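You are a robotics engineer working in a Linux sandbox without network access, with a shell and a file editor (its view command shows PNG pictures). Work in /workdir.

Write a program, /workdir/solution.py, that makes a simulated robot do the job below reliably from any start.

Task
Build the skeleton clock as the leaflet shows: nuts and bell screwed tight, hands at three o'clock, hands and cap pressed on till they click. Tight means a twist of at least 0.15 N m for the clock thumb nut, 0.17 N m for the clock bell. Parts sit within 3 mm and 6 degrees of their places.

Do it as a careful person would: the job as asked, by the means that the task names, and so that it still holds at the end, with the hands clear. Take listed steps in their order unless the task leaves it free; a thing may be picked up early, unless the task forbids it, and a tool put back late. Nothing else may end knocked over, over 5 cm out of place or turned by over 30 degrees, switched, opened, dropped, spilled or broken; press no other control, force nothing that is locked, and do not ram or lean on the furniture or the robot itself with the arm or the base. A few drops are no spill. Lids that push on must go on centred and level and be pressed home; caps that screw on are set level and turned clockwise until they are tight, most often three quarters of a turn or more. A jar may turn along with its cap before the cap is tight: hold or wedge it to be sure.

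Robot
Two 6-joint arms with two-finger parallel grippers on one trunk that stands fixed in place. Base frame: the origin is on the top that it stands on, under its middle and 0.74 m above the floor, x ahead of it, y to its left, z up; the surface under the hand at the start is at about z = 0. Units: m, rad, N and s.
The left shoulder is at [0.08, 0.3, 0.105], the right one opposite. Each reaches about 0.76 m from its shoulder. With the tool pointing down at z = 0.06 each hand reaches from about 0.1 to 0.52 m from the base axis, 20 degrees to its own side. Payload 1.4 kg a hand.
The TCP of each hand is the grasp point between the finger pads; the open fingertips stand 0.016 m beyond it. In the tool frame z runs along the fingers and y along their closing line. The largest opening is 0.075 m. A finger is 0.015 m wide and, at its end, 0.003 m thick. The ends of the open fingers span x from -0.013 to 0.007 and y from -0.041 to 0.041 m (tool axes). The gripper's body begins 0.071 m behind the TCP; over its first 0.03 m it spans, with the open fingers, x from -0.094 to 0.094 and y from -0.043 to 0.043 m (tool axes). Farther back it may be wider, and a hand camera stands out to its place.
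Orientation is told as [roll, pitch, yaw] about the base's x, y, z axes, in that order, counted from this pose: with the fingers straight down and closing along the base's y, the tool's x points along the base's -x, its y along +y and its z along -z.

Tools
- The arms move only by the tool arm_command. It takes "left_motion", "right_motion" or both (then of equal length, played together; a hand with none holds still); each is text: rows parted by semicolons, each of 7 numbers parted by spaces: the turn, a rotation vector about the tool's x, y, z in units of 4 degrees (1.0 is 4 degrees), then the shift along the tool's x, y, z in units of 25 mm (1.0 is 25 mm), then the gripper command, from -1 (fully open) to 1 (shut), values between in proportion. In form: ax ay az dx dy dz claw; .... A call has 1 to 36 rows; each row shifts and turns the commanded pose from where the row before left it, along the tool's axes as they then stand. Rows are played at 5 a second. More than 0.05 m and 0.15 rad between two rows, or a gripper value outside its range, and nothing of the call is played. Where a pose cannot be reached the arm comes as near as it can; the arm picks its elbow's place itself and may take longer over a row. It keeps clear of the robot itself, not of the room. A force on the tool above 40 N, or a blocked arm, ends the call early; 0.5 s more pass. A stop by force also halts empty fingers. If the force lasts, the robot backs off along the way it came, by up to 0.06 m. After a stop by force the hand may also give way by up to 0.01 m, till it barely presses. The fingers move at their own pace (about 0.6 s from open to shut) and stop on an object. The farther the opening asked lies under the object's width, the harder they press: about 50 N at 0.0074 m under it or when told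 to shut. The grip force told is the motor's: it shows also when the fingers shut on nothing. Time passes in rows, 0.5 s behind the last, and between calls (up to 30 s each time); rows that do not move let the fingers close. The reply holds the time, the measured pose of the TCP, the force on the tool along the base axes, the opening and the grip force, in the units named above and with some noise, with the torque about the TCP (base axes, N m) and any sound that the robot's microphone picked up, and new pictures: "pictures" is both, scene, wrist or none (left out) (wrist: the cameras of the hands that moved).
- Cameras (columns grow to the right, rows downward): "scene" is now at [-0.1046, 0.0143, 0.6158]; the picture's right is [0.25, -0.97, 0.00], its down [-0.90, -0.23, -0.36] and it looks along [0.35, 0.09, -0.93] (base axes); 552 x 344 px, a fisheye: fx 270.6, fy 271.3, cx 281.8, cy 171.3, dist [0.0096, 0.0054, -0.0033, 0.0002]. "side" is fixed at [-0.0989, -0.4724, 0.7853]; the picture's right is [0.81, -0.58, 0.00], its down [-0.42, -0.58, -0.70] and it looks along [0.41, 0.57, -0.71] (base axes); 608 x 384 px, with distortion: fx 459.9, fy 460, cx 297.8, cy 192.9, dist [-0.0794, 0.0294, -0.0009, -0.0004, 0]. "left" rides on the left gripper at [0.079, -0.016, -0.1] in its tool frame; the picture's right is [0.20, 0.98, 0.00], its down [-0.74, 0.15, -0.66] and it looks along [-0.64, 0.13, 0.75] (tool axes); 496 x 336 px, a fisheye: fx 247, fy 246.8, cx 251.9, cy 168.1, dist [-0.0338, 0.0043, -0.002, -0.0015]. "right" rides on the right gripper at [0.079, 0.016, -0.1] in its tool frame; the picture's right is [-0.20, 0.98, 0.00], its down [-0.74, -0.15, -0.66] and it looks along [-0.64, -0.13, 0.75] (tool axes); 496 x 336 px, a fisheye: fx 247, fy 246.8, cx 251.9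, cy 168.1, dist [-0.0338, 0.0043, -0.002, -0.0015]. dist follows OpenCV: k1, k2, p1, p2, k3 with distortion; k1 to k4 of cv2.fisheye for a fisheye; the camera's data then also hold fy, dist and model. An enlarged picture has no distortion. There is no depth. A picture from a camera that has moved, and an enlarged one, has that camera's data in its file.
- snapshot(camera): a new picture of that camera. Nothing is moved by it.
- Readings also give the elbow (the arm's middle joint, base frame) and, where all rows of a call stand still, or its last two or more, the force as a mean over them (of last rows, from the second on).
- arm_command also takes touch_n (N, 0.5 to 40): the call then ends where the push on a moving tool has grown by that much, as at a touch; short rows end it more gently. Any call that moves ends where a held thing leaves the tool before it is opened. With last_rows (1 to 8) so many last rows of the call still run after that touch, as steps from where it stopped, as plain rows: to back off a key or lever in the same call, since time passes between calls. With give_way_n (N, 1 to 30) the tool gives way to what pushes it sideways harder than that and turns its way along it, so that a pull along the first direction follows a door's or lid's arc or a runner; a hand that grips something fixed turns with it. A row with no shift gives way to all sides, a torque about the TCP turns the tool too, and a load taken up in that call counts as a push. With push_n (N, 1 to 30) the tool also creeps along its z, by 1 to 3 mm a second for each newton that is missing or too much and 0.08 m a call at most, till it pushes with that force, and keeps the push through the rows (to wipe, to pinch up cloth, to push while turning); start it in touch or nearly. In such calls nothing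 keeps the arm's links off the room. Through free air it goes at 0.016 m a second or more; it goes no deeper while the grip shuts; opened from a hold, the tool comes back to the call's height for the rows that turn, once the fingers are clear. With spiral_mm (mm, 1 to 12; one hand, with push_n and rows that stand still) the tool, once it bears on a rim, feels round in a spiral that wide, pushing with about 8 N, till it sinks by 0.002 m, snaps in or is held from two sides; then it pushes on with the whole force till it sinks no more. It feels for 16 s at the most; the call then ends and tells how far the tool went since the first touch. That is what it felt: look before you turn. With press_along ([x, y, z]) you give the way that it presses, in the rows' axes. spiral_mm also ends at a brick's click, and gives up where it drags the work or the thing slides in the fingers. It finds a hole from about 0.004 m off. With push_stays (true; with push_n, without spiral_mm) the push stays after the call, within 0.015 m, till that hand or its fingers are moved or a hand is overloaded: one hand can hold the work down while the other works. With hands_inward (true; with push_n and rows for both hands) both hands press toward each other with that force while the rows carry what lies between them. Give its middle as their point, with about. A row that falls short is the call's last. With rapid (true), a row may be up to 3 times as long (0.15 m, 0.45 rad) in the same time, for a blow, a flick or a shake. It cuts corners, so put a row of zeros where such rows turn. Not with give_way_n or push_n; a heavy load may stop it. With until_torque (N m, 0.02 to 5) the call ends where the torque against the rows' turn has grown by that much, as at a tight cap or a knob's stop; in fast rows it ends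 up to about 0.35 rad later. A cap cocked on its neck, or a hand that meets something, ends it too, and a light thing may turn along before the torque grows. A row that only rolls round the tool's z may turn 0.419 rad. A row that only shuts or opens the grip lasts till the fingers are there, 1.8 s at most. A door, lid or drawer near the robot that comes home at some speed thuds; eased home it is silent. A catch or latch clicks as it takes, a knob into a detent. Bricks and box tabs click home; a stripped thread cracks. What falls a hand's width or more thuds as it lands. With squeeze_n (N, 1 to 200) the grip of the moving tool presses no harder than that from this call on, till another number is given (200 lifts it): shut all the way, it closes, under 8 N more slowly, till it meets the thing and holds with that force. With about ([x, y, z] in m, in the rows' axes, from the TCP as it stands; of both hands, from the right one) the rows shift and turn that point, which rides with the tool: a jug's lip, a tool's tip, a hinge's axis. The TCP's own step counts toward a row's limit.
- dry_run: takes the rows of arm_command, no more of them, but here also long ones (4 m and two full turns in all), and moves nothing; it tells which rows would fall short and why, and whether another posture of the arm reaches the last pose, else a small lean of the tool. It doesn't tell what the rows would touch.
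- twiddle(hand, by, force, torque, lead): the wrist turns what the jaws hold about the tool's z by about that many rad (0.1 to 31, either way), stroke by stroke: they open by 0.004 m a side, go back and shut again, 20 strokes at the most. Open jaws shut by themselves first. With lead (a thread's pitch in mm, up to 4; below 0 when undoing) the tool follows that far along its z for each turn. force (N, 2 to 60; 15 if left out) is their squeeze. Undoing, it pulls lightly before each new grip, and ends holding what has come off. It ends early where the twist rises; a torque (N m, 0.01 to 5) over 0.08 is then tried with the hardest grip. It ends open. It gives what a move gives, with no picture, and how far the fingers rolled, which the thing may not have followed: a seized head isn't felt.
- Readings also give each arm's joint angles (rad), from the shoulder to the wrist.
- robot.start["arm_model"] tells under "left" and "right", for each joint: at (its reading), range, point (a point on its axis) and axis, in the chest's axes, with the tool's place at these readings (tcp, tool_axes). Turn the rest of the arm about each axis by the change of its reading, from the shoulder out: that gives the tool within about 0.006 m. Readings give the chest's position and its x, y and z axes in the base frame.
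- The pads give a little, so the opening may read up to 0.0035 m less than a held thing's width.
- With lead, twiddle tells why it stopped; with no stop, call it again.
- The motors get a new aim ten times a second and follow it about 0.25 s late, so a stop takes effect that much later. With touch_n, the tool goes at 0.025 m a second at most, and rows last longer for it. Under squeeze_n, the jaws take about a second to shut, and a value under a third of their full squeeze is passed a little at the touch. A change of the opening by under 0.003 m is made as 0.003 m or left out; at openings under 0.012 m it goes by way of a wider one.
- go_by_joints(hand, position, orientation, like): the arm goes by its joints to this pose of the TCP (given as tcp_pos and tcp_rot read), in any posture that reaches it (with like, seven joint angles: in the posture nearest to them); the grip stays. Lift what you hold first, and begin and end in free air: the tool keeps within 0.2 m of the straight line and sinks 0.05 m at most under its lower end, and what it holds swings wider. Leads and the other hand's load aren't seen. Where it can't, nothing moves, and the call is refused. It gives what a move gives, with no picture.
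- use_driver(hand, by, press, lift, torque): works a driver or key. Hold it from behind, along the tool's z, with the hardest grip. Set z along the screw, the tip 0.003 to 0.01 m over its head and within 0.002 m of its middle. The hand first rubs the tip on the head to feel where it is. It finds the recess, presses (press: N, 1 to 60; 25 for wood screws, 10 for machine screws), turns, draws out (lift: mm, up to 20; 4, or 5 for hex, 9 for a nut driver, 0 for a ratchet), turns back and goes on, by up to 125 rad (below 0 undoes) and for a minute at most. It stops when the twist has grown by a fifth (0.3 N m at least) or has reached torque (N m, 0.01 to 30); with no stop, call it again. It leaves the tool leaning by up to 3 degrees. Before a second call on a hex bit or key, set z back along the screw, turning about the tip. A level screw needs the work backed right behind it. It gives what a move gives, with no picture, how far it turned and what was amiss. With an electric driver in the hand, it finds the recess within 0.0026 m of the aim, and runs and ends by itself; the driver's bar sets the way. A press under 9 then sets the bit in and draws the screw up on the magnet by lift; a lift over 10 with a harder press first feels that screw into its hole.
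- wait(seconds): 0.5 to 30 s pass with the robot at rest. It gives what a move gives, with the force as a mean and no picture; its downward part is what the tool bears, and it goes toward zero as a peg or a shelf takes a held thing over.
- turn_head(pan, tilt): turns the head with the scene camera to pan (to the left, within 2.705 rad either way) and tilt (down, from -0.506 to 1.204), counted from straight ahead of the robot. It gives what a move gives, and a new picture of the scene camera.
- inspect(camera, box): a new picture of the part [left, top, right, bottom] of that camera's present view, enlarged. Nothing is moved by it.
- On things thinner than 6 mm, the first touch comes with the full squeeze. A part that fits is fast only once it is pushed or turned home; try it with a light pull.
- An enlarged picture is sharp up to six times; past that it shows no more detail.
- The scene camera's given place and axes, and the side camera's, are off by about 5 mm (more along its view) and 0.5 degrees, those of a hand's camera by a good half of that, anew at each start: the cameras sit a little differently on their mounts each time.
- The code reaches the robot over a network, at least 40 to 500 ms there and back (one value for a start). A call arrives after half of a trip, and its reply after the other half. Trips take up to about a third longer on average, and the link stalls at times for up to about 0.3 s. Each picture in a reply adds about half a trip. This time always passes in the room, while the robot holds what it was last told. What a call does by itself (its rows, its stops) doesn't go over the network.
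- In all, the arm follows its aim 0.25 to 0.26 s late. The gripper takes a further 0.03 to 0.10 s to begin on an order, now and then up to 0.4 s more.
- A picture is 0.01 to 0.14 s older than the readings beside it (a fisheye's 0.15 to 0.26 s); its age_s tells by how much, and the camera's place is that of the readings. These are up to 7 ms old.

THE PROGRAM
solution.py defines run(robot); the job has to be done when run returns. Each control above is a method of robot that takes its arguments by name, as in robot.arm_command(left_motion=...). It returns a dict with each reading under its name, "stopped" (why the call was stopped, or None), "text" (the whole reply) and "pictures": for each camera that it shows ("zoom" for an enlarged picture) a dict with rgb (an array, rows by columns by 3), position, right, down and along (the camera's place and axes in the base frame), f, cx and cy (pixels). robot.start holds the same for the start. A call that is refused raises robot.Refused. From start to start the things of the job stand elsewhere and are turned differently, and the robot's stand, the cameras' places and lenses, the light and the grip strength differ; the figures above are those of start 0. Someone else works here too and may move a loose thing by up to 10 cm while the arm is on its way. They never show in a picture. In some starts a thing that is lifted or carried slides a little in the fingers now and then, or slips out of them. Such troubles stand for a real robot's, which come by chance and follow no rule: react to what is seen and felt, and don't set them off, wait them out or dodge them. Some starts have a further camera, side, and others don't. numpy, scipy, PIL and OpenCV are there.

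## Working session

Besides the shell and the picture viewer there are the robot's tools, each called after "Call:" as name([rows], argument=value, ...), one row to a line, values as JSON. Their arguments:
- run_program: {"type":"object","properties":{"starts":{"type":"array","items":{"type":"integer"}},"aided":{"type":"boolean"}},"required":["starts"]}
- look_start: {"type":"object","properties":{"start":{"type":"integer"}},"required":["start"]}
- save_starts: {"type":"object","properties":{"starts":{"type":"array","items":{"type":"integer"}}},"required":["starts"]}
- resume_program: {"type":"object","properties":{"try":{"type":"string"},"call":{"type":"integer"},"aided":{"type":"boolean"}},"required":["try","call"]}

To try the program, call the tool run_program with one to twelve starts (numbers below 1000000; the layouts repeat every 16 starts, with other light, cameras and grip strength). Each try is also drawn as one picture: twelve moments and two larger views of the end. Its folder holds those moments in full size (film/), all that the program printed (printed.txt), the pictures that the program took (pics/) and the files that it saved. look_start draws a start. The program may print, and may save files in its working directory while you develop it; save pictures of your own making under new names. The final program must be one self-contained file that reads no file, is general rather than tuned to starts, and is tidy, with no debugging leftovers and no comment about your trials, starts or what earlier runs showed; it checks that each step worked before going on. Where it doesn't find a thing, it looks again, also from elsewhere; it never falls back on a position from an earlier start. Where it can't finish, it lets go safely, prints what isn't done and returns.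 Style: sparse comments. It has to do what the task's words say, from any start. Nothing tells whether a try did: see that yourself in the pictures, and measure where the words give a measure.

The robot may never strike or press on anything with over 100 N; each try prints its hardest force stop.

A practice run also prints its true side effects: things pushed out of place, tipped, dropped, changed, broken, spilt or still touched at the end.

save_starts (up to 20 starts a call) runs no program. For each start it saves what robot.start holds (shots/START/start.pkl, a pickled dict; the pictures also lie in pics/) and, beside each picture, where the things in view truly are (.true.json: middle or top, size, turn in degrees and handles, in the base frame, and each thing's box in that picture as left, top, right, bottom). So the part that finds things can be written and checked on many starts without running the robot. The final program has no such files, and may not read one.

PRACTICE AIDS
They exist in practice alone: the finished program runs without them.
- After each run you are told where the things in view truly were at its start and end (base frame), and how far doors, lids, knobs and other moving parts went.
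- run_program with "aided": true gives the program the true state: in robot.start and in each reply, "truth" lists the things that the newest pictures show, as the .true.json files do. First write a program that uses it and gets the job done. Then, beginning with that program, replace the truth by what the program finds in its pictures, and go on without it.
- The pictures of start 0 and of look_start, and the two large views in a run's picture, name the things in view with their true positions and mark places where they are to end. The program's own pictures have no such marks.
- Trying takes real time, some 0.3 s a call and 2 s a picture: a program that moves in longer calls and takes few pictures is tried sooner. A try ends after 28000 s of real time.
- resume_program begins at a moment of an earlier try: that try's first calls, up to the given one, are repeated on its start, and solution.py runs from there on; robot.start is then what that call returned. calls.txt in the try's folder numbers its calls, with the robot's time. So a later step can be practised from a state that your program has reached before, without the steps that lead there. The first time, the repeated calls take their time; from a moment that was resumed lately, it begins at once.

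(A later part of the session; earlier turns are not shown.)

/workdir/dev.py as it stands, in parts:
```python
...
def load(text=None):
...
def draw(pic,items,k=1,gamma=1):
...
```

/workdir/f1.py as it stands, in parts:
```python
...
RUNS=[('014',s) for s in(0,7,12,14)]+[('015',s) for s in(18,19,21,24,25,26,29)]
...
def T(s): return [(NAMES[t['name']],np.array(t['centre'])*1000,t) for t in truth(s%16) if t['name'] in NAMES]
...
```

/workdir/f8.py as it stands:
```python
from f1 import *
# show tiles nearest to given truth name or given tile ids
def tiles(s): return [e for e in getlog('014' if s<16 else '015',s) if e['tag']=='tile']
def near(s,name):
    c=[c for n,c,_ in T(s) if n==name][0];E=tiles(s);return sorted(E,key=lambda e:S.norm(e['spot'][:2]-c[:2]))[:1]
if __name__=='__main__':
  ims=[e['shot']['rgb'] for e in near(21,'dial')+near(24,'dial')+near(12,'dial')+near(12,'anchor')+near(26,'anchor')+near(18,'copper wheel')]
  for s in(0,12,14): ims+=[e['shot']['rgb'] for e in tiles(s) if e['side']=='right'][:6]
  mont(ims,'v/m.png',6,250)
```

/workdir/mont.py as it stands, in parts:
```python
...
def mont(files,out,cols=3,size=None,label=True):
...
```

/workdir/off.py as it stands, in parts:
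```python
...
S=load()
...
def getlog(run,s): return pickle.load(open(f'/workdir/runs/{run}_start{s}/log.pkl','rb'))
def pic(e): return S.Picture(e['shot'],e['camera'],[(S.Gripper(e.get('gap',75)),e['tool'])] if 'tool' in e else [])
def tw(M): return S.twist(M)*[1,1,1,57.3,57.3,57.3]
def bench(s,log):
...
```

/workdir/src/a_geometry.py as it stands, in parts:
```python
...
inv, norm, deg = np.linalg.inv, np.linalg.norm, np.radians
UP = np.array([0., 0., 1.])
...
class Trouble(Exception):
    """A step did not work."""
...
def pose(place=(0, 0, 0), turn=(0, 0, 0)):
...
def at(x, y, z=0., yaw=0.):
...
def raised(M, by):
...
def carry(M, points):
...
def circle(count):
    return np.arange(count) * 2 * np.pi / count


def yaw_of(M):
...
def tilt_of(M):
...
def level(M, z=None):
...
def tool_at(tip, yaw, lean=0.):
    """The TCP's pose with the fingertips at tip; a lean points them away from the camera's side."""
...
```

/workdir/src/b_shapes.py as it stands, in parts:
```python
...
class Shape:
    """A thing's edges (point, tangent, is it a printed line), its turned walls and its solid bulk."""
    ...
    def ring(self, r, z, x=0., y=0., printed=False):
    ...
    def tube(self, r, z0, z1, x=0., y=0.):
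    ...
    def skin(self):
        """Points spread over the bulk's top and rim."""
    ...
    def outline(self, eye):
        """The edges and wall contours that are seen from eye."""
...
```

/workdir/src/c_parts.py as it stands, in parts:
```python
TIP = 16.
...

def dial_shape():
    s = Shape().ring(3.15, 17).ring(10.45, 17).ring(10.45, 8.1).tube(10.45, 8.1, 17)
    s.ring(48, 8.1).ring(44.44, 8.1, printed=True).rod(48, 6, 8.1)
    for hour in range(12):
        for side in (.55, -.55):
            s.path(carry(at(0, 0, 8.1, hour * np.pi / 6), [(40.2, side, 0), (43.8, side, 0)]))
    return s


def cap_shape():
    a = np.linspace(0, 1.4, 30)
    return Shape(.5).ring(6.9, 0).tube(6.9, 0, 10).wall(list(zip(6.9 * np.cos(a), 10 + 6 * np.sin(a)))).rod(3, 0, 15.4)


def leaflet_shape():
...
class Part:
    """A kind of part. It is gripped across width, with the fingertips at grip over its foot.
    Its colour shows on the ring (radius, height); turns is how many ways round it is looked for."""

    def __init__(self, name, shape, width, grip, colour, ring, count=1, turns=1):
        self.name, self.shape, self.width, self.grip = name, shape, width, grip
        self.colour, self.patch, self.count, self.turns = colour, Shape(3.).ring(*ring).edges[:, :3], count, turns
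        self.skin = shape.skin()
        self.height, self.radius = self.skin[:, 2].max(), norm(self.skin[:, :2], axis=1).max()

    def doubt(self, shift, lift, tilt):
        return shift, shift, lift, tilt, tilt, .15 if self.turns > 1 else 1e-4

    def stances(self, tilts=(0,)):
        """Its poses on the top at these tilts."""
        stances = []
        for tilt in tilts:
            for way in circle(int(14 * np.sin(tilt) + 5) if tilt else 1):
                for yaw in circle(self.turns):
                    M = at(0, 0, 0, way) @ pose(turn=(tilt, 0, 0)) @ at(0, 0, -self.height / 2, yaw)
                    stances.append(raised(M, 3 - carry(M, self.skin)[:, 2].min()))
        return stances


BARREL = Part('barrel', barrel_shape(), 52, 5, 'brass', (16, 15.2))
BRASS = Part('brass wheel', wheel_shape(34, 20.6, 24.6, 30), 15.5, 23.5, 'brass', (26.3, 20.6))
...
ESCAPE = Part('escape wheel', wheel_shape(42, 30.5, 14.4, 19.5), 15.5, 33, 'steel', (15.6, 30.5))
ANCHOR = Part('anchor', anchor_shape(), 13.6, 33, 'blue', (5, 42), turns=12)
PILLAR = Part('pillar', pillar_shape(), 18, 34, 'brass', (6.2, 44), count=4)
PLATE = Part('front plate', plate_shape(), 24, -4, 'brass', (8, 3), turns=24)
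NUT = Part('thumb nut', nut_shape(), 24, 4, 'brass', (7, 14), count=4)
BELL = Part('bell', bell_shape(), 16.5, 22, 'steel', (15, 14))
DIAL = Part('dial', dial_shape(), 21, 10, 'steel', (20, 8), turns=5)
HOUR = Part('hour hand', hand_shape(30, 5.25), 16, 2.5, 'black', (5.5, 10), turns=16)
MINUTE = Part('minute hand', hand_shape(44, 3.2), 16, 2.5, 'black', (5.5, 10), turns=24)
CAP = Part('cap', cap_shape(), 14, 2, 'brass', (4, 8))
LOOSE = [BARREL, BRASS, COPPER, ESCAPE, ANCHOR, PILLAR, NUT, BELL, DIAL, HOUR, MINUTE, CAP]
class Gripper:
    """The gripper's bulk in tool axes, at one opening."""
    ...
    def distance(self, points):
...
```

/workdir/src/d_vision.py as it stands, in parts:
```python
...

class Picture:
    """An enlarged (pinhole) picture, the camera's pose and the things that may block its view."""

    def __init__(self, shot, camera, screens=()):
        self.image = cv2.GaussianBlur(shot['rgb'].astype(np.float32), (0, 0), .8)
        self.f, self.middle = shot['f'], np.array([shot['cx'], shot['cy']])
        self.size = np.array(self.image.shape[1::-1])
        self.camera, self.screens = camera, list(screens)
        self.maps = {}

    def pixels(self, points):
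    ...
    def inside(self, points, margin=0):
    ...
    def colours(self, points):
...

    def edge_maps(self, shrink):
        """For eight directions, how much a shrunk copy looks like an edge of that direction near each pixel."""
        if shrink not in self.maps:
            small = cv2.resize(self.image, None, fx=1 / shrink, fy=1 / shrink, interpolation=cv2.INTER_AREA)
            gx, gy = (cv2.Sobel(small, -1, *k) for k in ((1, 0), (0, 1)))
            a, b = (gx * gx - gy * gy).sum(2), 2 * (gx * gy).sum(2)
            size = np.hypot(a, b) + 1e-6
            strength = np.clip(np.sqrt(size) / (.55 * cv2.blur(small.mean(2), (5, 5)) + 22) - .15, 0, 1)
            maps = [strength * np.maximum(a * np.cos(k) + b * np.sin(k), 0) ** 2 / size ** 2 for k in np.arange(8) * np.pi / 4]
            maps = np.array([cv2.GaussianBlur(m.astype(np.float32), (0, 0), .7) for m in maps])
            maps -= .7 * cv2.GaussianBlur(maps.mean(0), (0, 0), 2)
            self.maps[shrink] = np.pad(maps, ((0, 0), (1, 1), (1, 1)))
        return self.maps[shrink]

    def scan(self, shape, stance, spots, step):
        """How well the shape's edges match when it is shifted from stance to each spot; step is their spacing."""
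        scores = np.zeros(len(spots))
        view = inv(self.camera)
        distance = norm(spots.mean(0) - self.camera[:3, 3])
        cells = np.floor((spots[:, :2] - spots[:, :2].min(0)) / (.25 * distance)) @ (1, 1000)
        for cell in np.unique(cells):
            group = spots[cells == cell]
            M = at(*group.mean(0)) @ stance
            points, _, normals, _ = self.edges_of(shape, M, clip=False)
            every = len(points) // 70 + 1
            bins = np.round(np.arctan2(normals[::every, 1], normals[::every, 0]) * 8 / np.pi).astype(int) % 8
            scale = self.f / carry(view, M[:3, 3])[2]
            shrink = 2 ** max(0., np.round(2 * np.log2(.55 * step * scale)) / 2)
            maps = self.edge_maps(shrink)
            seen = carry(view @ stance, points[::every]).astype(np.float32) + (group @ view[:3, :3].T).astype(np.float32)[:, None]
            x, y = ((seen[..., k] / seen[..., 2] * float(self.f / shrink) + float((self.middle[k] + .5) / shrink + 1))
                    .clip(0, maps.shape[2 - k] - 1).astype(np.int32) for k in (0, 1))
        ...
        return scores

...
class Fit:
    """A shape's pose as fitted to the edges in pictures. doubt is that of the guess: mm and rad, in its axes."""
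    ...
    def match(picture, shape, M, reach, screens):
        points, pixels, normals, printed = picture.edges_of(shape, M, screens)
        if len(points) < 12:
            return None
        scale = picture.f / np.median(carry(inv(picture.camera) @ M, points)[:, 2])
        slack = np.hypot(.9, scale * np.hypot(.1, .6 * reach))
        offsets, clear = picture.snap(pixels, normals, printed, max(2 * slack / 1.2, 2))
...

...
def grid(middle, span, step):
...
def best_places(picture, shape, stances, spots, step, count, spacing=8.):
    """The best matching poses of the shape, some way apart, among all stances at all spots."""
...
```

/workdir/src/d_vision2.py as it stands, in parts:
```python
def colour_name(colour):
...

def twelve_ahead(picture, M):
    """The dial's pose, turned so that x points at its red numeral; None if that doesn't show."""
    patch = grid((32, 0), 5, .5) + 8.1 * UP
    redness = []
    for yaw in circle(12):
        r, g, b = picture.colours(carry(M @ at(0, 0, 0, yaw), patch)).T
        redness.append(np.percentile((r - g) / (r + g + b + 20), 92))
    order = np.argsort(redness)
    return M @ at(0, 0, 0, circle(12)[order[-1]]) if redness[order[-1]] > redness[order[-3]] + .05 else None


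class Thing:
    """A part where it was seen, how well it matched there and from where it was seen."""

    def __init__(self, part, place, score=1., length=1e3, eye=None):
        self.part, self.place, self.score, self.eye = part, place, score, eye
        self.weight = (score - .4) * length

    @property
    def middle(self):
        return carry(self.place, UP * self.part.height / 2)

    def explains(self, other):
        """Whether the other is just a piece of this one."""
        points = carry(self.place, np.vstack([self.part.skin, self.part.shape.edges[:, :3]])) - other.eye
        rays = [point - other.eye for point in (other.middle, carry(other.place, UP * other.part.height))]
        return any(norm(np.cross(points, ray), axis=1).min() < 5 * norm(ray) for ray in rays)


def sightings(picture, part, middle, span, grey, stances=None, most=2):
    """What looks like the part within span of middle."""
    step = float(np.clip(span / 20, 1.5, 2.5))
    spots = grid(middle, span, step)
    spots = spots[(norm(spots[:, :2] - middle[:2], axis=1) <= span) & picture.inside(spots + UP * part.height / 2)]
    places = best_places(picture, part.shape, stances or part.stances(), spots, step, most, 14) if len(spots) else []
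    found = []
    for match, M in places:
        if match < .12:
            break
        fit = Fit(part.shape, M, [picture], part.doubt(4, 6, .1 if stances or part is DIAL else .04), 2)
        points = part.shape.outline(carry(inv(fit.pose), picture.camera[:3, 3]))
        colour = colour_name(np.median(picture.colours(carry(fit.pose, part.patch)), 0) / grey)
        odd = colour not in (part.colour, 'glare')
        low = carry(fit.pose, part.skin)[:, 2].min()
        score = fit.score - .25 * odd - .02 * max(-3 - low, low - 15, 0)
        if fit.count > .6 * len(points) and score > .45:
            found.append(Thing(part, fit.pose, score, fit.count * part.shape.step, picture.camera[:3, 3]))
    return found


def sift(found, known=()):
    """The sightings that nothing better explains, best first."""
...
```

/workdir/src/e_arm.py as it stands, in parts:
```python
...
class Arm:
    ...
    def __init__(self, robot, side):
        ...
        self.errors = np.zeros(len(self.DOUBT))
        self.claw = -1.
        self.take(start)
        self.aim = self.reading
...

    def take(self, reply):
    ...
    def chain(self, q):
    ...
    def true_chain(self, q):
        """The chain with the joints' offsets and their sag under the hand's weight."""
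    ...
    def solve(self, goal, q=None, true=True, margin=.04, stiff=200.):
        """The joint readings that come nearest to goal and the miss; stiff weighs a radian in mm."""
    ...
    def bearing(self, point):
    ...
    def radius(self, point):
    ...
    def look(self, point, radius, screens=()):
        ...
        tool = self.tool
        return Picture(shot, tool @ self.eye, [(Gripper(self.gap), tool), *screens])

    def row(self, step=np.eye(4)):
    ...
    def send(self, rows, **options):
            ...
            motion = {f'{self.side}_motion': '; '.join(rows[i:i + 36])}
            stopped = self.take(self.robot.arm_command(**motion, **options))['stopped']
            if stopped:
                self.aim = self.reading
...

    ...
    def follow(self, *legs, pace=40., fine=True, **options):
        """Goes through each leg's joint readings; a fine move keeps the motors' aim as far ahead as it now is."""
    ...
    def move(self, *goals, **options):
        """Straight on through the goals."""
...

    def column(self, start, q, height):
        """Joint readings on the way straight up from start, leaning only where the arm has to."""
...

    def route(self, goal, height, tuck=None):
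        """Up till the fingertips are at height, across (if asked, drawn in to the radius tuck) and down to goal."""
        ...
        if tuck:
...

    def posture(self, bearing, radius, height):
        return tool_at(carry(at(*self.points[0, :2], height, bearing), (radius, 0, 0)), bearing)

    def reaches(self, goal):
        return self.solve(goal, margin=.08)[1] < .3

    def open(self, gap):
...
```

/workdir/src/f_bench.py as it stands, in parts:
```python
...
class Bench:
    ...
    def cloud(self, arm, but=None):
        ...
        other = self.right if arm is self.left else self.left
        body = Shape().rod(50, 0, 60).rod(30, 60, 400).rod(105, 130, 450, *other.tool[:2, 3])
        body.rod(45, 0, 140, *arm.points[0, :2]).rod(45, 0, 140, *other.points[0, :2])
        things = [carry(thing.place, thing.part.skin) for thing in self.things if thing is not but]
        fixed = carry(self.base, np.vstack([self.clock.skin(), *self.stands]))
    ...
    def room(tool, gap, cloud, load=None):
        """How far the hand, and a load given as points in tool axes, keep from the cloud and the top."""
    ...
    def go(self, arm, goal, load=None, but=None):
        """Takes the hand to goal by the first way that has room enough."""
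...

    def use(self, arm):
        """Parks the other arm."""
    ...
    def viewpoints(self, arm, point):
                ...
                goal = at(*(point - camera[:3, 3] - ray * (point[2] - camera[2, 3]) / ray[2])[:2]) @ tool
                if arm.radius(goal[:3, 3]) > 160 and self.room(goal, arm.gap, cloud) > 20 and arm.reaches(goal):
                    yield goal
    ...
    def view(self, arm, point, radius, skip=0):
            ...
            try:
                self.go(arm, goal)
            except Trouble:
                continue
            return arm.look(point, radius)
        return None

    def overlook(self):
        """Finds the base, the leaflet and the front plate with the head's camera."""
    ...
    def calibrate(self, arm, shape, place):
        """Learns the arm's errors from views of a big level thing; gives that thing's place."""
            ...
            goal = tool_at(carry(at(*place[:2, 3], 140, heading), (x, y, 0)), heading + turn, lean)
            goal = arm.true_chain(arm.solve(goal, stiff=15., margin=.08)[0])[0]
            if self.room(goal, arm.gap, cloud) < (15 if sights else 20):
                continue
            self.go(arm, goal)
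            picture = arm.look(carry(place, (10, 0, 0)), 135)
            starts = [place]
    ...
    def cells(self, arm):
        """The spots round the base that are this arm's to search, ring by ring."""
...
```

```bash
cd /workdir && python - <<'E'
p='src/c_parts.py';t=open(p).read()
t=t.replace('''printed=True).rod(48, 6, 8.1)
''','''printed=True).rod(48, 6, 8.1).rod(2.5, 0, 6, 0, 30).rod(2.5, 0, 6, 0, -30)
''')
t=t.replace("'steel', (20, 8), turns=5)","'steel', (20, 8), turns=1, keyed=True)").replace("count=1, turns=1):","count=1, turns=1, keyed=False):")
t=t.replace("turns=1, keyed=True)","keyed=True)")
t=t.replace('''        self.skin = shape.skin()
''','''        self.skin, self.keyed = shape.skin(), keyed or turns > 1
''').replace(".15 if self.turns > 1 else 1e-4",".15 if self.keyed else 1e-4")
t=t.replace('''    def stances(self, tilts''','''    def grasp(self, yaw, lean):
        """The TCP's pose in the part's axes."""
        height = self.grip + 4 * np.cos(lean) + 6.5 * abs(np.sin(lean))
        return tool_at((0, 0, height), yaw, lean) @ at(0, 0, 4)

    def stances(self, tilts''')
open(p,'w').write(t)

p='src/d_vision2.py';t=open(p).read()
a=t.index('def twelve_ahead');b=t.index('class Thing')
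t=t[:a]+'''def twelve_ahead(picture, M):
    """The dial's pose, turned so that x points at its red numeral."""
    patch = grid((32, 0), 6, .6) + 8.1 * UP
    ways = circle(90)
    r, g, b = picture.colours(np.vstack([carry(M @ at(0, 0, 0, way), patch) for way in ways])).T
    redness = (r - g) / (r + g + b + 60)
    redness = np.maximum(redness - np.median(redness) - .02, 0).reshape(len(ways), -1).mean(1)
    return M @ at(0, 0, 0, np.angle((redness ** 3 * np.exp(1j * ways)).sum()))


'''+t[b:]
t=t.replace('''        fit = Fit(part.shape, M, [picture], part.doubt(4, 6, .1 if stances or part is DIAL else .04), 2)
''','''        doubt = part.doubt(4, 6, .1 if stances or part is DIAL else .04)
        fit = Fit(part.shape, M, [picture], doubt, 2)
        if part is DIAL:
            fit = Fit(part.shape, twelve_ahead(picture, fit.pose), [picture], doubt, 1.5)
''').replace("stances or part.stances()","stances or part.stances((0, .14) if part is DIAL else (0,))")
open(p,'w').write(t)

p='src/e_arm.py';t=open(p).read()
t=t.replace('''            stopped = self.take(self.robot.arm_command(**motion, **options))['stopped']
''','''            reply = self.take(self.robot.arm_command(**motion, **options))
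            stopped = reply['stopped'] or 'out of reach' in reply['text'] and 'a pose is out of reach'
''')
a=t.index('    def route(');b=t.index('    def posture(')
t=t[:a]+'''    def route(self, goal, rise, drop, tuck=None):
        """Up till the fingertips are at rise, across (if asked, drawn in to the radius tuck) and down from drop."""
        up, down = self.column(self.tool, self.q, rise), self.column(goal, self.solve(goal)[0], drop)[::-1]
        stops = [up[-1], down[0]]
        if tuck:
            inward = -np.sign(self.points[0, 1])
            ways = [inward * min(inward * self.bearing(self.chain(q)[0][:3, 3]), 1.2) for q in stops]
            stops[1:1] = [self.solve(self.posture(way, tuck, max(rise, drop)), stiff=15.)[0] for way in ways]
        across = [q for a, b in zip(stops, stops[1:]) for q in np.linspace(a, b, int(abs(a - b).max() / .05) + 2)[1:]]
        return up[1:], across, down[1:]

    def elbow_room(self, q):
        """How far the hand keeps from the arm's own foot and upper arm and from the head's mast."""
        tool, points, _ = self.chain(q)
        foot = points[0] * (1, 1, 0)
        rods = ((foot, foot + 110 * UP, 48), (points[1], points[2], 16), (50 * UP, (-100, 0, 350), 16), (20 * UP, 21 * UP, 51))
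        lines = carry(inv(tool), np.vstack([np.linspace(a, b, 16) for a, b, _ in rods]))
        return (Gripper(60).distance(lines) - np.repeat([rod[2] for rod in rods], 16)).min()

    def allows(self, path):
        """Whether the robot would follow these joint readings; near its own body it is asked."""
        if min(map(self.elbow_room, path)) > 25:
            return True
        poses = [self.aim] + [self.chain(q)[0] for q in path[::-(len(path) // 30 + 1)][::-1]]
        rows = '; '.join(self.row(inv(A) @ B) for A, B in zip(poses, poses[1:]))
        return 'every row is in reach' in self.robot.dry_run(**{f'{self.side}_motion': rows})['text']

'''+t[b:]
t=t.replace('''    def reaches(self, goal):
        return self.solve(goal, margin=.08)[1] < .3
''','''    def ease(self, *goals):
        """How comfortably the arm goes through the goals; below zero, it can't."""
        q, ease = None, 1.
        for goal in goals:
            if goal[2, 2] > -.4 or self.radius(goal[:3, 3]) > 740:
                return -1.
            q, miss = self.solve(goal, q, margin=.07)
            if miss > .3:
                return -1.
            slack = np.minimum(q - self.limits[:, 0], self.limits[:, 1] - q).min()
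            ease = min(ease, slack / .3, self.elbow_room(q) / 25, 2 - 1.8 * abs(q[4] - np.pi / 2))
        return ease
''')
open(p,'w').write(t)

p='src/f_bench.py';t=open(p).read()
t=t.replace('''        body = Shape().rod(50, 0, 60).rod(30, 60, 400).rod(105, 130, 450, *other.tool[:2, 3])
        body.rod(45, 0, 140, *arm.points[0, :2]).rod(45, 0, 140, *other.points[0, :2])
''','''        body = Shape().rod(48, 0, 50).rod(105, 130, 450, *other.tool[:2, 3])
        body.rod(40, 0, 60, *arm.points[0, :2]).rod(45, 0, 140, *other.points[0, :2])
''')
a=t.index('    def go(');b=t.index('    def use(')
t=t[:a]+'''    def go(self, arm, goal, load=None, but=None, then=()):
        """Takes the hand to goal by the first way that has room enough; then are poses that have to follow."""
        cloud, ways = self.cloud(arm, but), []
        hang = 0 if load is None else max(carry(goal, UP * TIP)[2] - carry(goal, load)[:, 2].min(), 0)
        onward = [arm.solve(M)[0] for M in then]
        for rise, drop, tuck in ((75, 75, None), (130, 130, None), (135, 135, 300), (130, 75, 280), (75, 130, 280),
                                 (150, 150, 200), (75, 75, 260), (130, 0, 240), (0, 130, 240), (0, 0, None)):
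            legs = arm.route(goal, rise + hang, drop + hang, tuck)
            path = [arm.q, *sum(legs, [])]
            rooms = [min(self.room(arm.true_chain(q)[0], arm.gap, cloud, load), arm.elbow_room(q) + 10) for q in path]
            steps = np.arange(len(rooms))
            want = np.minimum(np.minimum(rooms[0] + 2 * steps, rooms[-1] + 2 * steps[::-1]) - 3, 15)
            lack = (want - rooms).max()
            if lack <= 0 and arm.allows(path + onward):
                break
            if 0 < lack < 12:
                ways.append((lack, legs, path))
        else:
            legs = next((legs for _, legs, path in sorted(ways, key=lambda way: way[0]) if arm.allows(path + onward)), None)
            if legs is None:
                raise Trouble('there is no clear way')
        stopped = arm.follow(*legs, fine=False)
        if stopped:
            raise Trouble(stopped)

'''+t[b:]
t=t.replace("and arm.reaches(goal):","and arm.ease(goal) > .2:")
t=t.replace('''            goal = arm.true_chain(arm.solve(goal, stiff=15., margin=.08)[0])[0]
            if self.room(goal, arm.gap, cloud) < (15 if sights else 20):
                continue
            self.go(arm, goal)
''','''            goal = arm.true_chain(arm.solve(goal, stiff=15., margin=.08)[0])[0]
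            if self.room(goal, arm.gap, cloud) < 18 or arm.ease(goal) < 0 or not self.goes(arm, goal):
                continue
''')
t=t.replace('''    def use(self, arm):''','''    def goes(self, *args, **options):
        try:
            self.go(*args, **options)
        except Trouble as trouble:
            print('   no go:', trouble)  #DBG
            return False
        return True

    def use(self, arm):''')
t=t.replace('''            try:
                self.go(arm, goal)
            except Trouble:
                continue
            return arm.look(point, radius)
''','''            if self.goes(arm, goal):
                return arm.look(point, radius)
''')
open(p,'w').write(t)
E
cat runs/015_start18/solution.py; OMP_NUM_THREADS=1 python f6.py 2>&1 | tail -5 && python f7.py | sed 's/.*| dia/dia/'
```

```text
import sys; sys.path.insert(0,'/workdir')
from exp import *
def run(robot):
    S,robot=setup(robot);b=S.Bench(robot);L,R=b.left,b.right
    oa=S.Arm.adjust
    def adj(a,sights,place): H.LOG.append(dict(tag='sights',side=a.side,sights=list(sights),place=place,tips=a.fingertips,mount=a.mount));return oa(a,sights,place)
    S.Arm.adjust=adj
    try:
        print(np.array(b.overlook()))
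        B=b.calibrate(L,b.clock,b.base);D=B@S.inv(b.base);b.base=B;b.leaflet=D@b.leaflet;b.things[0].place=D@b.things[0].place
        print('cal',robot.n,round(L.spread,2))
        for k in(1,-1):
            p=b.view(L,S.carry(b.leaflet,(15,k*190,25)),130)
            if p: H.keep('leaflet',p,tool=L.tool,guess=b.leaflet)
        P=b.things[0];p=b.view(L,P.middle,140);f=S.Fit(P.part.shape,P.place,[p],(10,10,3,.01,.01,.05),5);P.place=S.level(f.pose)
        for A in(L,R):
            if A is R: PR=b.calibrate(R,P.part.shape,P.place);print('calR',(PR-P.place)[:3,3],round(R.spread,2))
            n=0
            for c in b.cells(A):
                try: p=b.view(A,c,100)
                except S.Trouble as e: print('trouble',c,e);continue
                if p: H.keep('tile',p,tool=A.tool,spot=c,side=A.side);n+=1
                else: print('no view',c[:2].round(),end=' ')
            print(A.side,n,robot.n,A.reply['t'])
        H.LOG.append(dict(tag='bench',base=b.base,leaflet=b.leaflet,plate=P.place,errors=(L.errors,R.errors)))
    finally: H.save()
           ~~~~~~~~~~~~~~~~~~~~~~~~~~~~~~~~~~~~~~~~~~~~~~~~~~~~~~~^^
    raise self._value
cv2.error: OpenCV(4.12.0) /io/opencv/modules/imgproc/src/imgwarp.cpp:1713: error: (-215:Assertion failed) dst.cols < SHRT_MAX && dst.rows < SHRT_MAX && src.cols < SHRT_MAX && src.rows < SHRT_MAX in function 'remap'

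dia 0.93#31 | hou 0.87#33 | min 0.90?#32,0.48?#3 | cap 0.46?#39
dia 0.94#34 | hou 0.92#28 | min 0.90?#29 | cap 0.92?#31,0.64?#29,0.51?#28
dia 0.50#32 | hou 0.86#25 | min 0.88?#24 | cap 0.66?#25,0.61?#27,0.57?#11
dia 0.86#28 | hou 0.88#27,0.46X#26 | min 0.86?#27 | cap 0.56?#38,0.55?#29
dia 0.63#41 | hou 0.81#36 | min  | cap 0.94?#39,0.52?#26
dia  | hou 0.89#35 | min  | cap 0.94?#30,0.68?#17,0.47?#18
dia  | hou 0.91#33 | min 0.89?#33 | cap 0.93?#30,0.58?#41,0.52?#43
dia  | hou 0.86#32 | min 0.85?#34 | cap 0.91?#33,0.67?#17,0.61?#41
dia 0.92#40 | hou 0.85#33 | min 0.92?#29 | cap 0.90?#30,0.56?#21,0.45?#24
dia 0.83#39 | hou 0.90#37 | min 0.86?#35 | cap 0.89?#32,0.55?#26,0.47?#35
dia 0.88#39 | hou 0.91#36 | min 0.90?#35 | cap 0.89?#34,0.54?#26
```

```bash
cd /workdir && sed -i 's/patch = grid((32, 0), 6, .6)/patch = grid((32, 0), 6, .75)/' src/d_vision2.py && OMP_NUM_THREADS=1 python f6.py 2>&1 | tail -1 && python f7.py | sed 's/.*| dia/dia/'; cat > f9.py <<'E'
from f1 import *
R=pickle.load(open('f6.pkl','rb'))
for run,s,found,_ in R:
    log=getlog(run,s);tiles=[e for e in log if e['tag']=='tile'];grey={side:np.median([np.median(e['shot']['rgb'][::8,::8].reshape(-1,3),0) for e in tiles if e['side']==side],0) for side in('left','right')}
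    row=[]
    for n,M,sc,w,eye,i in sorted([f for f in found if f[0]=='cap' and f[1][1,3]<-120 and f[1][0,3]<330],key=lambda f:-f[2]):
        if min([S.norm(c[:2]-M[:2,3]) for nme,c,_ in T(s)])<25: continue
        c=np.median(pic(tiles[i]).colours(S.carry(M,S.CAP.patch)),0)/grey['right'];row.append('%.2f %s %s %s'%(sc,M[:3,3].round(),c,S.colour_name(c)))
    print(s,row[:2])
    L=[e for e in log if e['tag']=='leaflet']
    if L:
        P=[pic(e) for e in L];G=L[0]['guess'];f=max([S.Fit(S.leaflet_shape(),G,P,(12,12,1,.01,.02,.04),4,start=G@S.at(x,y)) for x in(-10,0,10) for y in(-10,0,10)],key=lambda f:f.score)
        print('   leaflet',len(L),round(f.score,2),f.count,tw(S.inv(G)@f.pose))
E
python f9.py
```

```text
[47, 39, 42, 45, 48, 41, 54, 53, 53, 49, 49]
dia  | hou 0.87#33 | min 0.90?#32,0.48?#3 | cap 0.46?#39
dia 0.54#33 | hou 0.92#28 | min 0.90?#29 | cap 0.92?#31,0.64?#29,0.51?#28
dia 0.93#32 | hou 0.86#25 | min 0.88?#24 | cap 0.66?#25,0.61?#27,0.57?#11
dia 0.86#28 | hou 0.88#27,0.46X#26 | min 0.86?#27 | cap 0.56?#38,0.55?#29
dia 0.68#41 | hou 0.81#36 | min  | cap 0.94?#39,0.52?#26
dia  | hou 0.89#35 | min  | cap 0.94?#30,0.68?#17,0.47?#18
dia 0.89#41 | hou 0.91#33 | min 0.89?#33 | cap 0.93?#30,0.52?#43,0.46?#25
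dia 0.83#35 | hou 0.86#32 | min 0.85?#34 | cap 0.91?#33,0.67?#17,0.60?#7
dia 0.52#41 | hou 0.85#33 | min 0.92?#29 | cap 0.90?#30,0.56?#21,0.45?#24
dia 0.88#40 | hou 0.90#37 | min 0.86?#35 | cap 0.89?#32,0.55?#26,0.47?#35
dia 0.88#39 | hou 0.91#36 | min 0.90?#35 | cap 0.89?#34,0.54?#26
0 []
   leaflet 2 0.85 115 [ 1.51 -3.68 -1.45  0.3   1.67 -0.16]
7 ['0.51 [ 242. -203.    5.] [1.24 0.72 0.18] brass']
   leaflet 2 0.89 115 [ 2.2  -2.88 -1.65  0.16  1.62 -0.06]
12 ['0.66 [ 286. -298.   -5.] [0.92 0.65 0.24] brass']
   leaflet 2 0.82 113 [-1.93 -4.36 -1.26  0.5   1.96  0.84]
14 ['0.55 [ 300. -272.   16.] [0.27 0.25 0.23] black']
   leaflet 1 0.96 56 [ -9.97 -12.64  -0.05   0.56   0.21  -0.39]
18 []
   leaflet 2 0.88 117 [-10.92   3.01  -0.6    0.88   1.71   0.65]
19 ['0.95 [ 143. -219.    3.] [1.07 0.77 0.32] brass', '0.94 [ 142. -216.   -0.] [0.94 0.64 0.23] brass']
   leaflet 2 0.64 106 [ 2.79 -5.49  1.06  1.15  0.35  1.45]
21 ['0.93 [ 110. -159.    5.] [0.98 0.74 0.29] brass', '0.92 [ 112. -160.    5.] [0.99 0.75 0.29] brass']
   leaflet 2 0.73 104 [12.7  -3.78 -0.26  0.95  1.61  1.11]
24 ['0.91 [ 256. -229.   -1.] [0.91 0.64 0.2 ] brass', '0.84 [ 253. -227.    2.] [0.97 0.68 0.24] brass']
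   leaflet 2 0.76 111 [-11.47  -6.67   0.24   0.27   0.88  -0.15]
25 ['0.90 [ 119. -228.    4.] [1.09 0.76 0.28] brass', '0.82 [ 114. -229.    4.] [0.99 0.68 0.25] brass']
   leaflet 2 0.9 109 [11.56 -6.3  -1.14  1.01  0.97  1.68]
26 ['0.89 [  44. -180.   -0.] [0.58 0.47 0.17] brass', '0.47 [ 248. -207.    2.] [1.17 0.7  0.2 ] brass']
   leaflet 2 0.92 119 [ 0.89  3.32 -2.86  0.75  1.72 -0.13]
29 ['0.89 [ 256. -138.   -2.] [0.8  0.54 0.18] brass']
   leaflet 2 0.89 116 [5.03 9.63 1.77 0.49 1.64 0.95]
```

```bash
cd /workdir && cat > f10.py <<'E'
from f1 import *
plain=S.Shape().ring(3.15,17).ring(10.45,17).ring(10.45,8.1).tube(10.45,8.1,17).ring(48,8.1).rod(48,6,8.1)
for run,s in RUNS:
    log=getlog(run,s);c=[c for n,c,_ in T(s) if n=='dial'][0];row=[]
    for e in log:
        if e['tag']=='tile' and S.norm(e['spot'][:2]-c[:2])<85:
            p=pic(e);spots=S.grid(e['spot'],85,2.5);spots=spots[S.norm(spots[:,:2]-e['spot'][:2],axis=1)<85]
            sc,M=S.best_places(p,plain,S.DIAL.stances((0,.14)),spots,2.5,1,14)[0]
            f=S.Fit(plain,M,[p],(4,4,6,.1,.1,1e-4),3);M2=S.twelve_ahead(p,f.pose);g=S.Fit(S.DIAL.shape,M2,[p],S.DIAL.doubt(4,6,.1),1.)
            row.append('%.2f/%.2f/%.2f d%d z%d t%d y%d(%+d)'%(sc,f.score,g.score,S.norm(g.pose[:2,3]-c[:2]),g.pose[2,3],np.degrees(S.tilt_of(g.pose)),np.degrees(S.yaw_of(g.pose)),tw(S.inv(M2)@g.pose)[5]))
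    print(s,[t['yaw'] for n,_,t in T(s) if n=='dial'],row)
E
python f10.py
```

```text
0 [-83.0] ['0.57/0.93/0.93 d3 z6 t0 y8(+0)', '0.60/0.93/0.94 d4 z8 t0 y7(+0)']
7 [-167.0] ['0.49/0.92/0.92 d5 z4 t4 y-77(+0)', '0.54/0.93/0.94 d6 z1 t5 y-77(+0)']
12 [-171.0] ['0.56/0.90/0.92 d7 z2 t9 y-80(+0)', '0.57/0.90/0.93 d7 z3 t8 y-80(+0)']
14 [-175.0] ['0.54/0.88/0.84 d8 z2 t7 y-83(-1)']
18 [-76.0] ['0.27/0.64/0.65 d8 z6 t0 y16(+0)', '0.28/0.67/0.68 d8 z7 t0 y16(+0)']
19 [-172.0] []
21 [-102.0] ['0.62/0.90/0.92 d12 z7 t0 y-12(+0)', '0.60/0.86/0.89 d12 z9 t0 y-12(+0)']
24 [-79.0] ['0.62/0.87/0.83 d8 z4 t8 y12(+0)']
25 [-84.0] ['0.58/0.54/0.47 d19 z-5 t2 y6(+0)', '0.61/0.86/0.89 d12 z7 t0 y5(+0)']
26 [-86.0] ['0.56/0.87/0.84 d7 z5 t0 y5(+0)', '0.64/0.83/0.88 d9 z5 t0 y2(+0)']
29 [-82.0] ['0.64/0.82/0.88 d13 z5 t0 y7(+0)']
```

```bash
cd /workdir && python - <<'E'
p='src/c_parts.py';t=open(p).read()
a=t.index('def dial_shape');b=t.index('def cap_shape')
t=t[:a]+'''def dial_shape(hours=12):
    s = Shape().ring(3.15, 17).ring(10.45, 17).ring(10.45, 8.1).tube(10.45, 8.1, 17).ring(48, 8.1)
    s.rod(48, 6, 8.1).rod(2.5, 0, 6, 0, 30).rod(2.5, 0, 6, 0, -30)
    for way, side in product(circle(hours), (.55, -.55)):
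        s.path(carry(at(0, 0, 8.1, way), [(40.2, side, 0), (43.8, side, 0)]))
    return s.ring(44.44, 8.1, printed=True) if hours else s


'''+t[b:]
t=t.replace("turns=1, keyed=False):","turns=1, rough=None):").replace("self.skin, self.keyed = shape.skin(), keyed or turns > 1","self.skin, self.rough, self.keyed = shape.skin(), rough or shape, turns > 1 or rough is not None")
t=t.replace("(20, 8), keyed=True)","(20, 8), rough=dial_shape(0))")
t=t.replace('''    Its colour shows on the ring (radius, height); turns is how many ways round it is looked for."""''','''    Its colour shows on the ring (radius, height). It is looked for turns ways round, or by a rough shape."""''')
open(p,'w').write(t)
p='src/a_geometry.py';t=open(p).read()
t=t.replace("return np.arange(count) * 2 * np.pi / count","return np.linspace(0, 2 * np.pi, count, endpoint=False)")
open(p,'w').write(t)

p='src/d_vision.py';t=open(p).read()
t=t.replace('''        self.maps = {}
''','''        self.maps, self.grey = {}, np.median(self.image[::8, ::8], (0, 1))
''')
t=t.replace('''    def edge_maps(self, shrink):''','''    def shows(self, colour, points, radius):
        """Which points have some of that colour within radius of them."""
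        mask = np.isin(colour_name(self.image[::4, ::4] / self.grey), (colour, 'glare'))
        away = 4 * cv2.distanceTransform(np.uint8(~mask), cv2.DIST_L2, 3)
        seen = carry(inv(self.camera), points)
        x, y = (self.pixels(seen).clip(0, self.size - 1) // 4).astype(int).T
        return self.inside(points) & (away[y, x] < radius * self.f / seen[:, 2])

    def edge_maps(self, shrink):''')
t=t.replace('''class Picture:''','''def colour_name(colours):
    """Names colours that are given relative to the bench's grey."""
    r, g, b = np.moveaxis(colours, -1, 0)
    light = r + g + b
    warm = (r - b > .14 * light) & (light > 1.)
    return np.select([b - r > .2 * light + .03, warm & (g - b > .38 * (r - b)), warm, light < 1.6, light < 5.5],
                     ['blue', 'brass', 'copper', 'black', 'steel'], 'glare')


class Picture:''')
open(p,'w').write(t)

p='src/d_vision2.py';t=open(p).read()
t=t[t.index('def twelve_ahead'):]
a=t.index('class Thing');
t=t[:a]+'''class Thing:
    """A part where it was seen, how well it matched there and from where it was seen."""

    def __init__(self, part, place, score=1., length=1e3, eye=None):
        self.part, self.place, self.score, self.weight = part, place, score, (score - .4) * length
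        self.eye = self.middle + 200 * UP if eye is None else eye
        self.barred = []

    @property
    def middle(self):
        return carry(self.place, UP * self.part.height / 2)

    def explains(self, other):
        """Whether the other is just a piece of this one."""
        if norm(self.middle - other.middle) > 160:
            return False
        points = carry(self.place, np.vstack([self.part.skin, self.part.shape.edges[:, :3]])) - other.eye
        rays = [point - other.eye for point in (other.middle, carry(other.place, UP * other.part.height))]
        return any(norm(np.cross(points, ray), axis=1).min() < 5 * norm(ray) for ray in rays)


def sightings(picture, part, middle, span, stances, most=2, floor=0.):
    """What looks like the part, in one of the stances, within span of middle."""
    step = float(np.clip(span / 20, 1.5, 2.5))
    spots = grid(middle, span, step) + floor * UP
    spots = spots[norm(spots[:, :2] - middle[:2], axis=1) <= span]
    spots = spots[picture.shows(part.colour, spots + UP * part.height / 2, part.height / 2 + 6)]
    found = []
    for match, M in best_places(picture, part.rough, stances, spots, step, most, 14) if len(spots) else ():
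        if match < .12:
            break
        doubt = part.doubt(4, 6, .1 if tilt_of(M) > .01 or part is DIAL else .04)
        fit = Fit(part.rough, M, [picture], doubt, 2.5 if part is DIAL else 2)
        if part is DIAL:
            fit = Fit(part.shape, twelve_ahead(picture, fit.pose), [picture], doubt, 1)
        points = part.shape.outline(carry(inv(fit.pose), picture.camera[:3, 3]))
        colour = colour_name(np.median(picture.colours(carry(fit.pose, part.patch)), 0) / picture.grey)
        low = carry(fit.pose, part.skin)[:, 2].min() - floor
        score = fit.score - .25 * (colour not in (part.colour, 'glare')) - .02 * max(-5 - low, low - 15, 0)
        if fit.count > .6 * len(points) and score > .45:
            found.append(Thing(part, fit.pose, score, fit.count * part.shape.step, picture.camera[:3, 3]))
    return found


def sift(things):
    """The sightings that nothing better explains, best first."""
    kept = []
    for thing in sorted(things, key=lambda thing: -thing.weight):
        if not any(other.explains(thing) for other in kept):
            kept.append(thing)
    return kept


'''
open(p,'w').write(t)

p='src/c_parts.py';t=open(p).read()
a=t.index('    def stances(');b=t.index("BARREL = Part")
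t=t[:a]+'''    def stances(self, tipped=False):
        """Its poses on the bench: the usual ones, or those tipped or lying."""
        stances = []
        for tilt in (.2, .42, .66, .95, 1.25, np.pi / 2) if tipped else (0, .14) if self is DIAL else (0,):
            for way, yaw in product(circle(int(18 * np.sin(tilt) + 4) if tilt else 1), circle(self.turns)):
                M = at(0, 0, 0, way) @ pose(turn=(tilt, 0, 0)) @ at(0, 0, -self.height / 2, yaw)
                stances.append(raised(M, 3 - carry(M, self.skin)[:, 2].min()))
        return stances


'''+t[b:]
open(p,'w').write(t)

p='src/e_arm.py';t=open(p).read()
t=t.replace('''        return Picture(shot, tool @ self.eye, [(Gripper(self.gap), tool), *screens])
''','''        picture = Picture(shot, tool @ self.eye, [(Gripper(self.gap), tool), *screens])
        if self.grey is not None:
            picture.grey = self.grey
        return picture
''').replace("        self.claw = -1.\n","        self.claw, self.grey = -1., None\n")
t=t.replace('''    def column(self''','''    def feel(self, goal, force=8.):
        """Goes slowly to goal, unless something is in the way; gives the way that is left."""
        way = goal[:3, 3] - self.tool[:3, 3]
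        way, left = way / norm(way), np.inf
        while True:
            stopped = self.move(goal, pace=5, touch_n=force)
            before, left = left, (goal[:3, 3] - self.tool[:3, 3]) @ way
            if not stopped or left < 1 or left > before - 1.5:
                return left

    def column(self''')
open(p,'w').write(t)

p='src/f_bench.py';t=open(p).read()
t=t.replace("for thing in self.things if thing is not but]","for thing in self.things if thing is not but and thing.score > .55]")
t=t.rstrip('\n')+'''

    def tiles(self, arm, spots, skip=0):
        self.use(arm)
        for spot in spots:
            picture = self.view(arm, spot, 105, skip)
            if picture:
                yield spot, picture

    def notice(self, tiles, parts, tipped=False, span=90):
        """Adds what the tiles show of these parts to the known things."""
        for part in parts:
            stances = part.stances(tipped)
            for spot, picture in tiles:
                for thing in sightings(picture, part, spot, span, stances):
                    u, v, _ = carry(inv(self.base), thing.middle)
                    if not (-92 < u < 168 and abs(v) < 84):
                        self.things.append(thing)
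        self.things = sift(self.things)

    def loose(self, part, least=0.):
        return sorted((thing for thing in self.things if thing.part is part and thing.score > least), key=lambda thing: -thing.score)

    def survey(self):
        """Calibrates both arms and looks over the whole bench."""
        self.overlook()
        plate, before = self.things[0], self.base
        self.base = self.calibrate(self.left, self.clock, before)
        self.leaflet, plate.place = (self.base @ inv(before) @ M for M in (self.leaflet, plate.place))
        pictures = list(filter(None, (self.view(self.left, carry(self.leaflet, (15, y, 25)), 130) for y in (190, -190))))
        fit = max((Fit(leaflet_shape(), self.leaflet, pictures, (12, 12, 1, .01, .02, .04), 4, start=self.leaflet @ at(*spot))
                   for spot in grid((0, 0), 10, 10)), key=lambda fit: fit.score)
        if fit.score > .6:
            self.leaflet = level(fit.pose, 0)
        picture = self.view(self.left, plate.middle, 140)
        if picture:
            plate.place = level(Fit(PLATE.shape, plate.place, [picture], (10, 10, 3, .01, .01, .05), 5).pose)
        tiles = []
        for arm in self.left, self.right:
            if arm is self.right:
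                self.calibrate(arm, PLATE.shape, plate.place)
            seen = list(self.tiles(arm, self.cells(arm)))
            arm.grey = np.median([picture.grey for _, picture in seen], 0)
            for _, picture in seen:
                picture.grey = arm.grey
            self.notice(seen, LOOSE)
            tiles += seen
        self.notice(tiles, [part for part in LOOSE if len(self.loose(part, .62)) < part.count], tipped=True)


'''
open(p,'w').write(t)
E
cat > f6.py <<'E'
from f1 import *
from multiprocessing import Pool
def one(a):
    run,s=a;log=getlog(run,s);b=bench(s,log);t0=time.time();e=[e for e in log if e['tag']=='bench'][0];b.things=[S.Thing(S.PLATE,e['plate'])]
    E=[e for e in log if e['tag']=='tile'];tiles=[(e['spot'],pic(e)) for e in E]
    for side in('left','right'):
        P=[p for e,(_,p) in zip(E,tiles) if e['side']==side];g=np.median([p.grey for p in P],0)
        for p in P:p.grey=g
    b.notice(tiles,S.LOOSE);t1=time.time();miss=[part for part in S.LOOSE if len(b.loose(part,.62))<part.count];b.notice(tiles,miss,True)
    tr=T(s);out=[]
    for part in S.LOOSE:
        row=[]
        for t in b.loose(part)[:part.count+1]:
            d=min([S.norm(c[:2]-t.middle[:2]) for nme,c,_ in tr if nme==part.name],default=None);tl=np.degrees(S.tilt_of(t.place))
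            row.append('%.2f%s%s'%(t.score,'' if d is None or d<25 else 'X','(%d°)'%tl if tl>4 else ''))
        out.append(part.name[:3]+' '+','.join(row))
    print(s,'%d+%ds'%(t1-t0,time.time()-t1),[p.name[:3] for p in miss],' '.join(out),flush=True)
    return s,[(t.part.name,t.place,t.score) for t in b.things]
if __name__=='__main__':
    pickle.dump(dict(Pool(2).map(one,RUNS,1)),open('f6.pkl','wb'))
E
OMP_NUM_THREADS=1 timeout 570 python f6.py 2>&1 | tail -15
```

```text
S:411: RuntimeWarning: overflow encountered in multiply
S:411: RuntimeWarning: overflow encountered in multiply
0 32+16s ['cap'] bar 0.89 bra 0.87 cop 0.84 esc 0.89 anc 0.90 pil 0.90,0.85,0.84,0.78 thu 0.89,0.86,0.85,0.75,0.54 bel 0.75 dia 0.94 hou 0.89 min 0.90,0.48 cap 0.96(39°),0.66(39°)
7 27+61s ['anc'] bar 0.75 bra 0.78 cop 0.85 esc 0.81 anc 0.52X(36°) pil 0.85,0.83,0.82,0.81 thu 0.91,0.80,0.80,0.76,0.50X bel 0.72 dia 0.94(5°) hou 0.91 min 0.90 cap 0.92,0.64
12 28+15s ['thu'] bar 0.79 bra 0.80 cop 0.76 esc 0.77 anc 0.75 pil 0.85,0.82,0.78,0.77 thu 0.92,0.92,0.89X(37°),0.88,0.75X(71°) bel 0.75 dia 0.93(9°) hou 0.86 min 0.88 cap 0.70,0.61(4°)
14 31+16s ['cap'] bar 0.79 bra 0.83 cop 0.81 esc 0.74 anc 0.84 pil 0.84,0.82,0.82,0.73 thu 0.86,0.85,0.81,0.80 bel 0.71 dia 0.86(8°) hou 0.88 min 0.86,0.45 cap 0.59(20°),0.56
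19 27+71s ['pil', 'thu', 'dia'] bar 0.83 bra 0.87 cop 0.86 esc 0.87 anc 0.79 pil 0.86,0.82,0.80 thu 0.85,0.82,0.80,0.76X(53°),0.63X(54°) bel 0.72 dia 0.68X(70°),0.68X(38°) hou 0.89 min 0.88 cap 0.94,0.68
21 37+0s [] bar 0.84 bra 0.88 cop 0.84 esc 0.86 anc 0.86 pil 0.87,0.85,0.83,0.81 thu 0.92,0.86,0.83,0.64X bel 0.70 dia 0.91 hou 0.91 min 0.89 cap 0.93,0.52(5°)
24 37+19s ['thu'] bar 0.76 bra 0.67 cop 0.68 esc 0.71 anc 0.69 pil 0.80,0.76,0.75,0.64X thu 0.79X(55°),0.76,0.73X(54°),0.71X(58°),0.68 bel 0.67 dia 0.83(8°) hou 0.86 min 0.85 cap 0.91,0.67
S:448: RuntimeWarning: Mean of empty slice.
numpy/_core/_methods.py:136: RuntimeWarning: invalid value encountered in divide
  ret = um.true_divide(
25 36+21s ['bra'] bar 0.85(9°) bra  cop 0.84 esc 0.87 anc 0.87 pil 0.86,0.84,0.82,0.82 thu 0.87,0.87,0.86,0.83 bel 0.76 dia 0.92 hou 0.85 min 0.92 cap 0.90,0.56
26 36+61s ['anc'] bar 0.83 bra 0.81 cop 0.74 esc 0.78 anc 0.45X(90°) pil 0.83,0.82,0.80,0.76 thu 0.85,0.81,0.78,0.67,0.66 bel 0.83,0.47 dia 0.88 hou 0.90 min 0.86,0.46 cap 0.91,0.55
29 37+0s [] bar 0.91 bra 0.80 cop 0.77 esc 0.87,0.45X anc 0.86 pil 0.85,0.85,0.82,0.78 thu 0.90,0.85,0.81,0.65(4°),0.62X bel 0.85,0.49 dia 0.88 hou 0.91 min 0.91 cap 0.90
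```

```bash
cd /workdir && python - <<'E'
p='src/c_parts.py';t=open(p).read()
t=t.replace("'blue', (5, 42)","'blue', (4, 28)").replace("'brass', (6.2, 44)","'brass', (3, 24)").replace("'brass', (7, 14)","'brass', (7, 10)").replace("'black', (5.5, 10)","'black', (5, 7)")
open(p,'w').write(t)
p='src/d_vision2.py';t=open(p).read()
t=t.replace("        if norm(self.middle - other.middle) > 160:\n","        if norm(self.middle - other.middle) > 160 or self.part is PLATE and other.part is ANCHOR:\n")
open(p,'w').write(t)
p='src/d_vision.py';t=open(p).read()
t=t.replace("away = 4 * cv2.distanceTransform(np.uint8(~mask), cv2.DIST_L2, 3)","away = cv2.distanceTransform(np.uint8(~mask), cv2.DIST_L2, 3)").replace("(away[y, x] < radius * self.f / seen[:, 2])","(away[y, x] < radius * self.f / seen[:, 2] / 4)")
t=t.replace("            every = len(points) // 70 + 1\n","            if len(points) < 12:\n                continue\n            every = len(points) // 70 + 1\n")
open(p,'w').write(t)
E
cat > f11.py <<'E'
from f8 import *
D=pickle.load(open('f6.pkl','rb'));ims=[]
def test(s,part,c,st):
    E=tiles(s);E=sorted(E,key=lambda e:S.norm(e['spot'][:2]-c[:2]))[:2]
    for e in E:
        p=pic(e);p.grey=np.median([pic(x).grey for x in tiles(s) if x['side']==e['side']],0);spots=S.grid(c,25,2.5)
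        r=S.best_places(p,part.rough,st,spots,2.5,1,14)
        if not r: continue
        sc,M=r[0];f=S.Fit(part.shape,M,[p],part.doubt(4,6,.1),2)
        print(s,part.name,round(sc,2),round(f.score,2),f.count,tw(f.pose),np.degrees(S.tilt_of(M)).round(),S.colour_name(np.median(p.colours(S.carry(f.pose,part.patch)),0)/p.grey),[round(t.score,2) for t in S.sightings(p,part,e['spot'],90,st)])
        im=draw(p,[(part.shape,f.pose)],2);u=(p.pixels(S.carry(S.inv(p.camera),c))*2).astype(int).clip(180,992-180);ims.append(im[u[1]-180:u[1]+180,u[0]-180:u[0]+180])
def c(s,n,z=None): return [c for m,c,_ in T(s) if m==n and (z is None or c[2]<z)][0]
test(25,S.BRASS,c(25,'brass wheel'),S.BRASS.stances(True))
test(19,S.PILLAR,c(19,'pillar',10),S.PILLAR.stances(True))
test(24,S.PILLAR,c(24,'pillar',10),S.PILLAR.stances(True))
test(26,S.ANCHOR,c(26,'anchor'),S.ANCHOR.stances(True))
M=[M for n,M,sc in D[0] if n=='cap' and sc>.9][0];test(0,S.CAP,M[:3,3],S.CAP.stances(True))
M=[M for n,M,sc in D[12] if n=='thumb nut' and sc>.85 and S.tilt_of(M)>.3][0];test(12,S.NUT,M[:3,3],S.NUT.stances(True))
mont(ims,'v/m.png',6,250)
E
python f11.py
```

```text
25 brass wheel 0.72 0.0 0 [423.81 266.2   32.98  31.92 108.72 108.72] 90.0 brass [np.float64(0.55)]
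25 brass wheel 0.71 0.0 0 [435.15 264.37  32.98  44.82  98.14  98.14] 90.0 brass [np.float64(0.52)]
19 pillar 0.4 0.41 304 [ 344.35  249.47    9.26    8.4   -98.51 -141.35] 72.0 brass [np.float64(0.73), np.float64(0.47)]
19 pillar 0.35 0.59 318 [ 336.91  250.12   13.5    -2.24 -114.82 -136.61] 72.0 brass []
24 pillar 0.35 0.56 170 [190.43 378.6   -1.54  10.69  -1.21 -50.94] 11.0 brass []
24 pillar 0.41 0.46 304 [146.99 380.36   7.35  29.09  30.76  91.85] 38.0 brass [np.float64(0.46)]
26 anchor 0.46 0.37 201 [ 382.14   68.2    17.01    6.94  105.63 -137.1 ] 72.0 blue []
26 anchor 0.4 0.45 306 [420.58  86.97   4.28 -14.93 -62.79  78.47] 54.0 black []Traceback (most recent call last):
  File "/workdir/f11.py", line 17, in <module>
    M=[M for n,M,sc in D[0] if n=='cap' and sc>.9][0];test(0,S.CAP,M[:3,3],S.CAP.stances(True))
             ^^^^^^
TypeError: cannot unpack non-iterable int object
```

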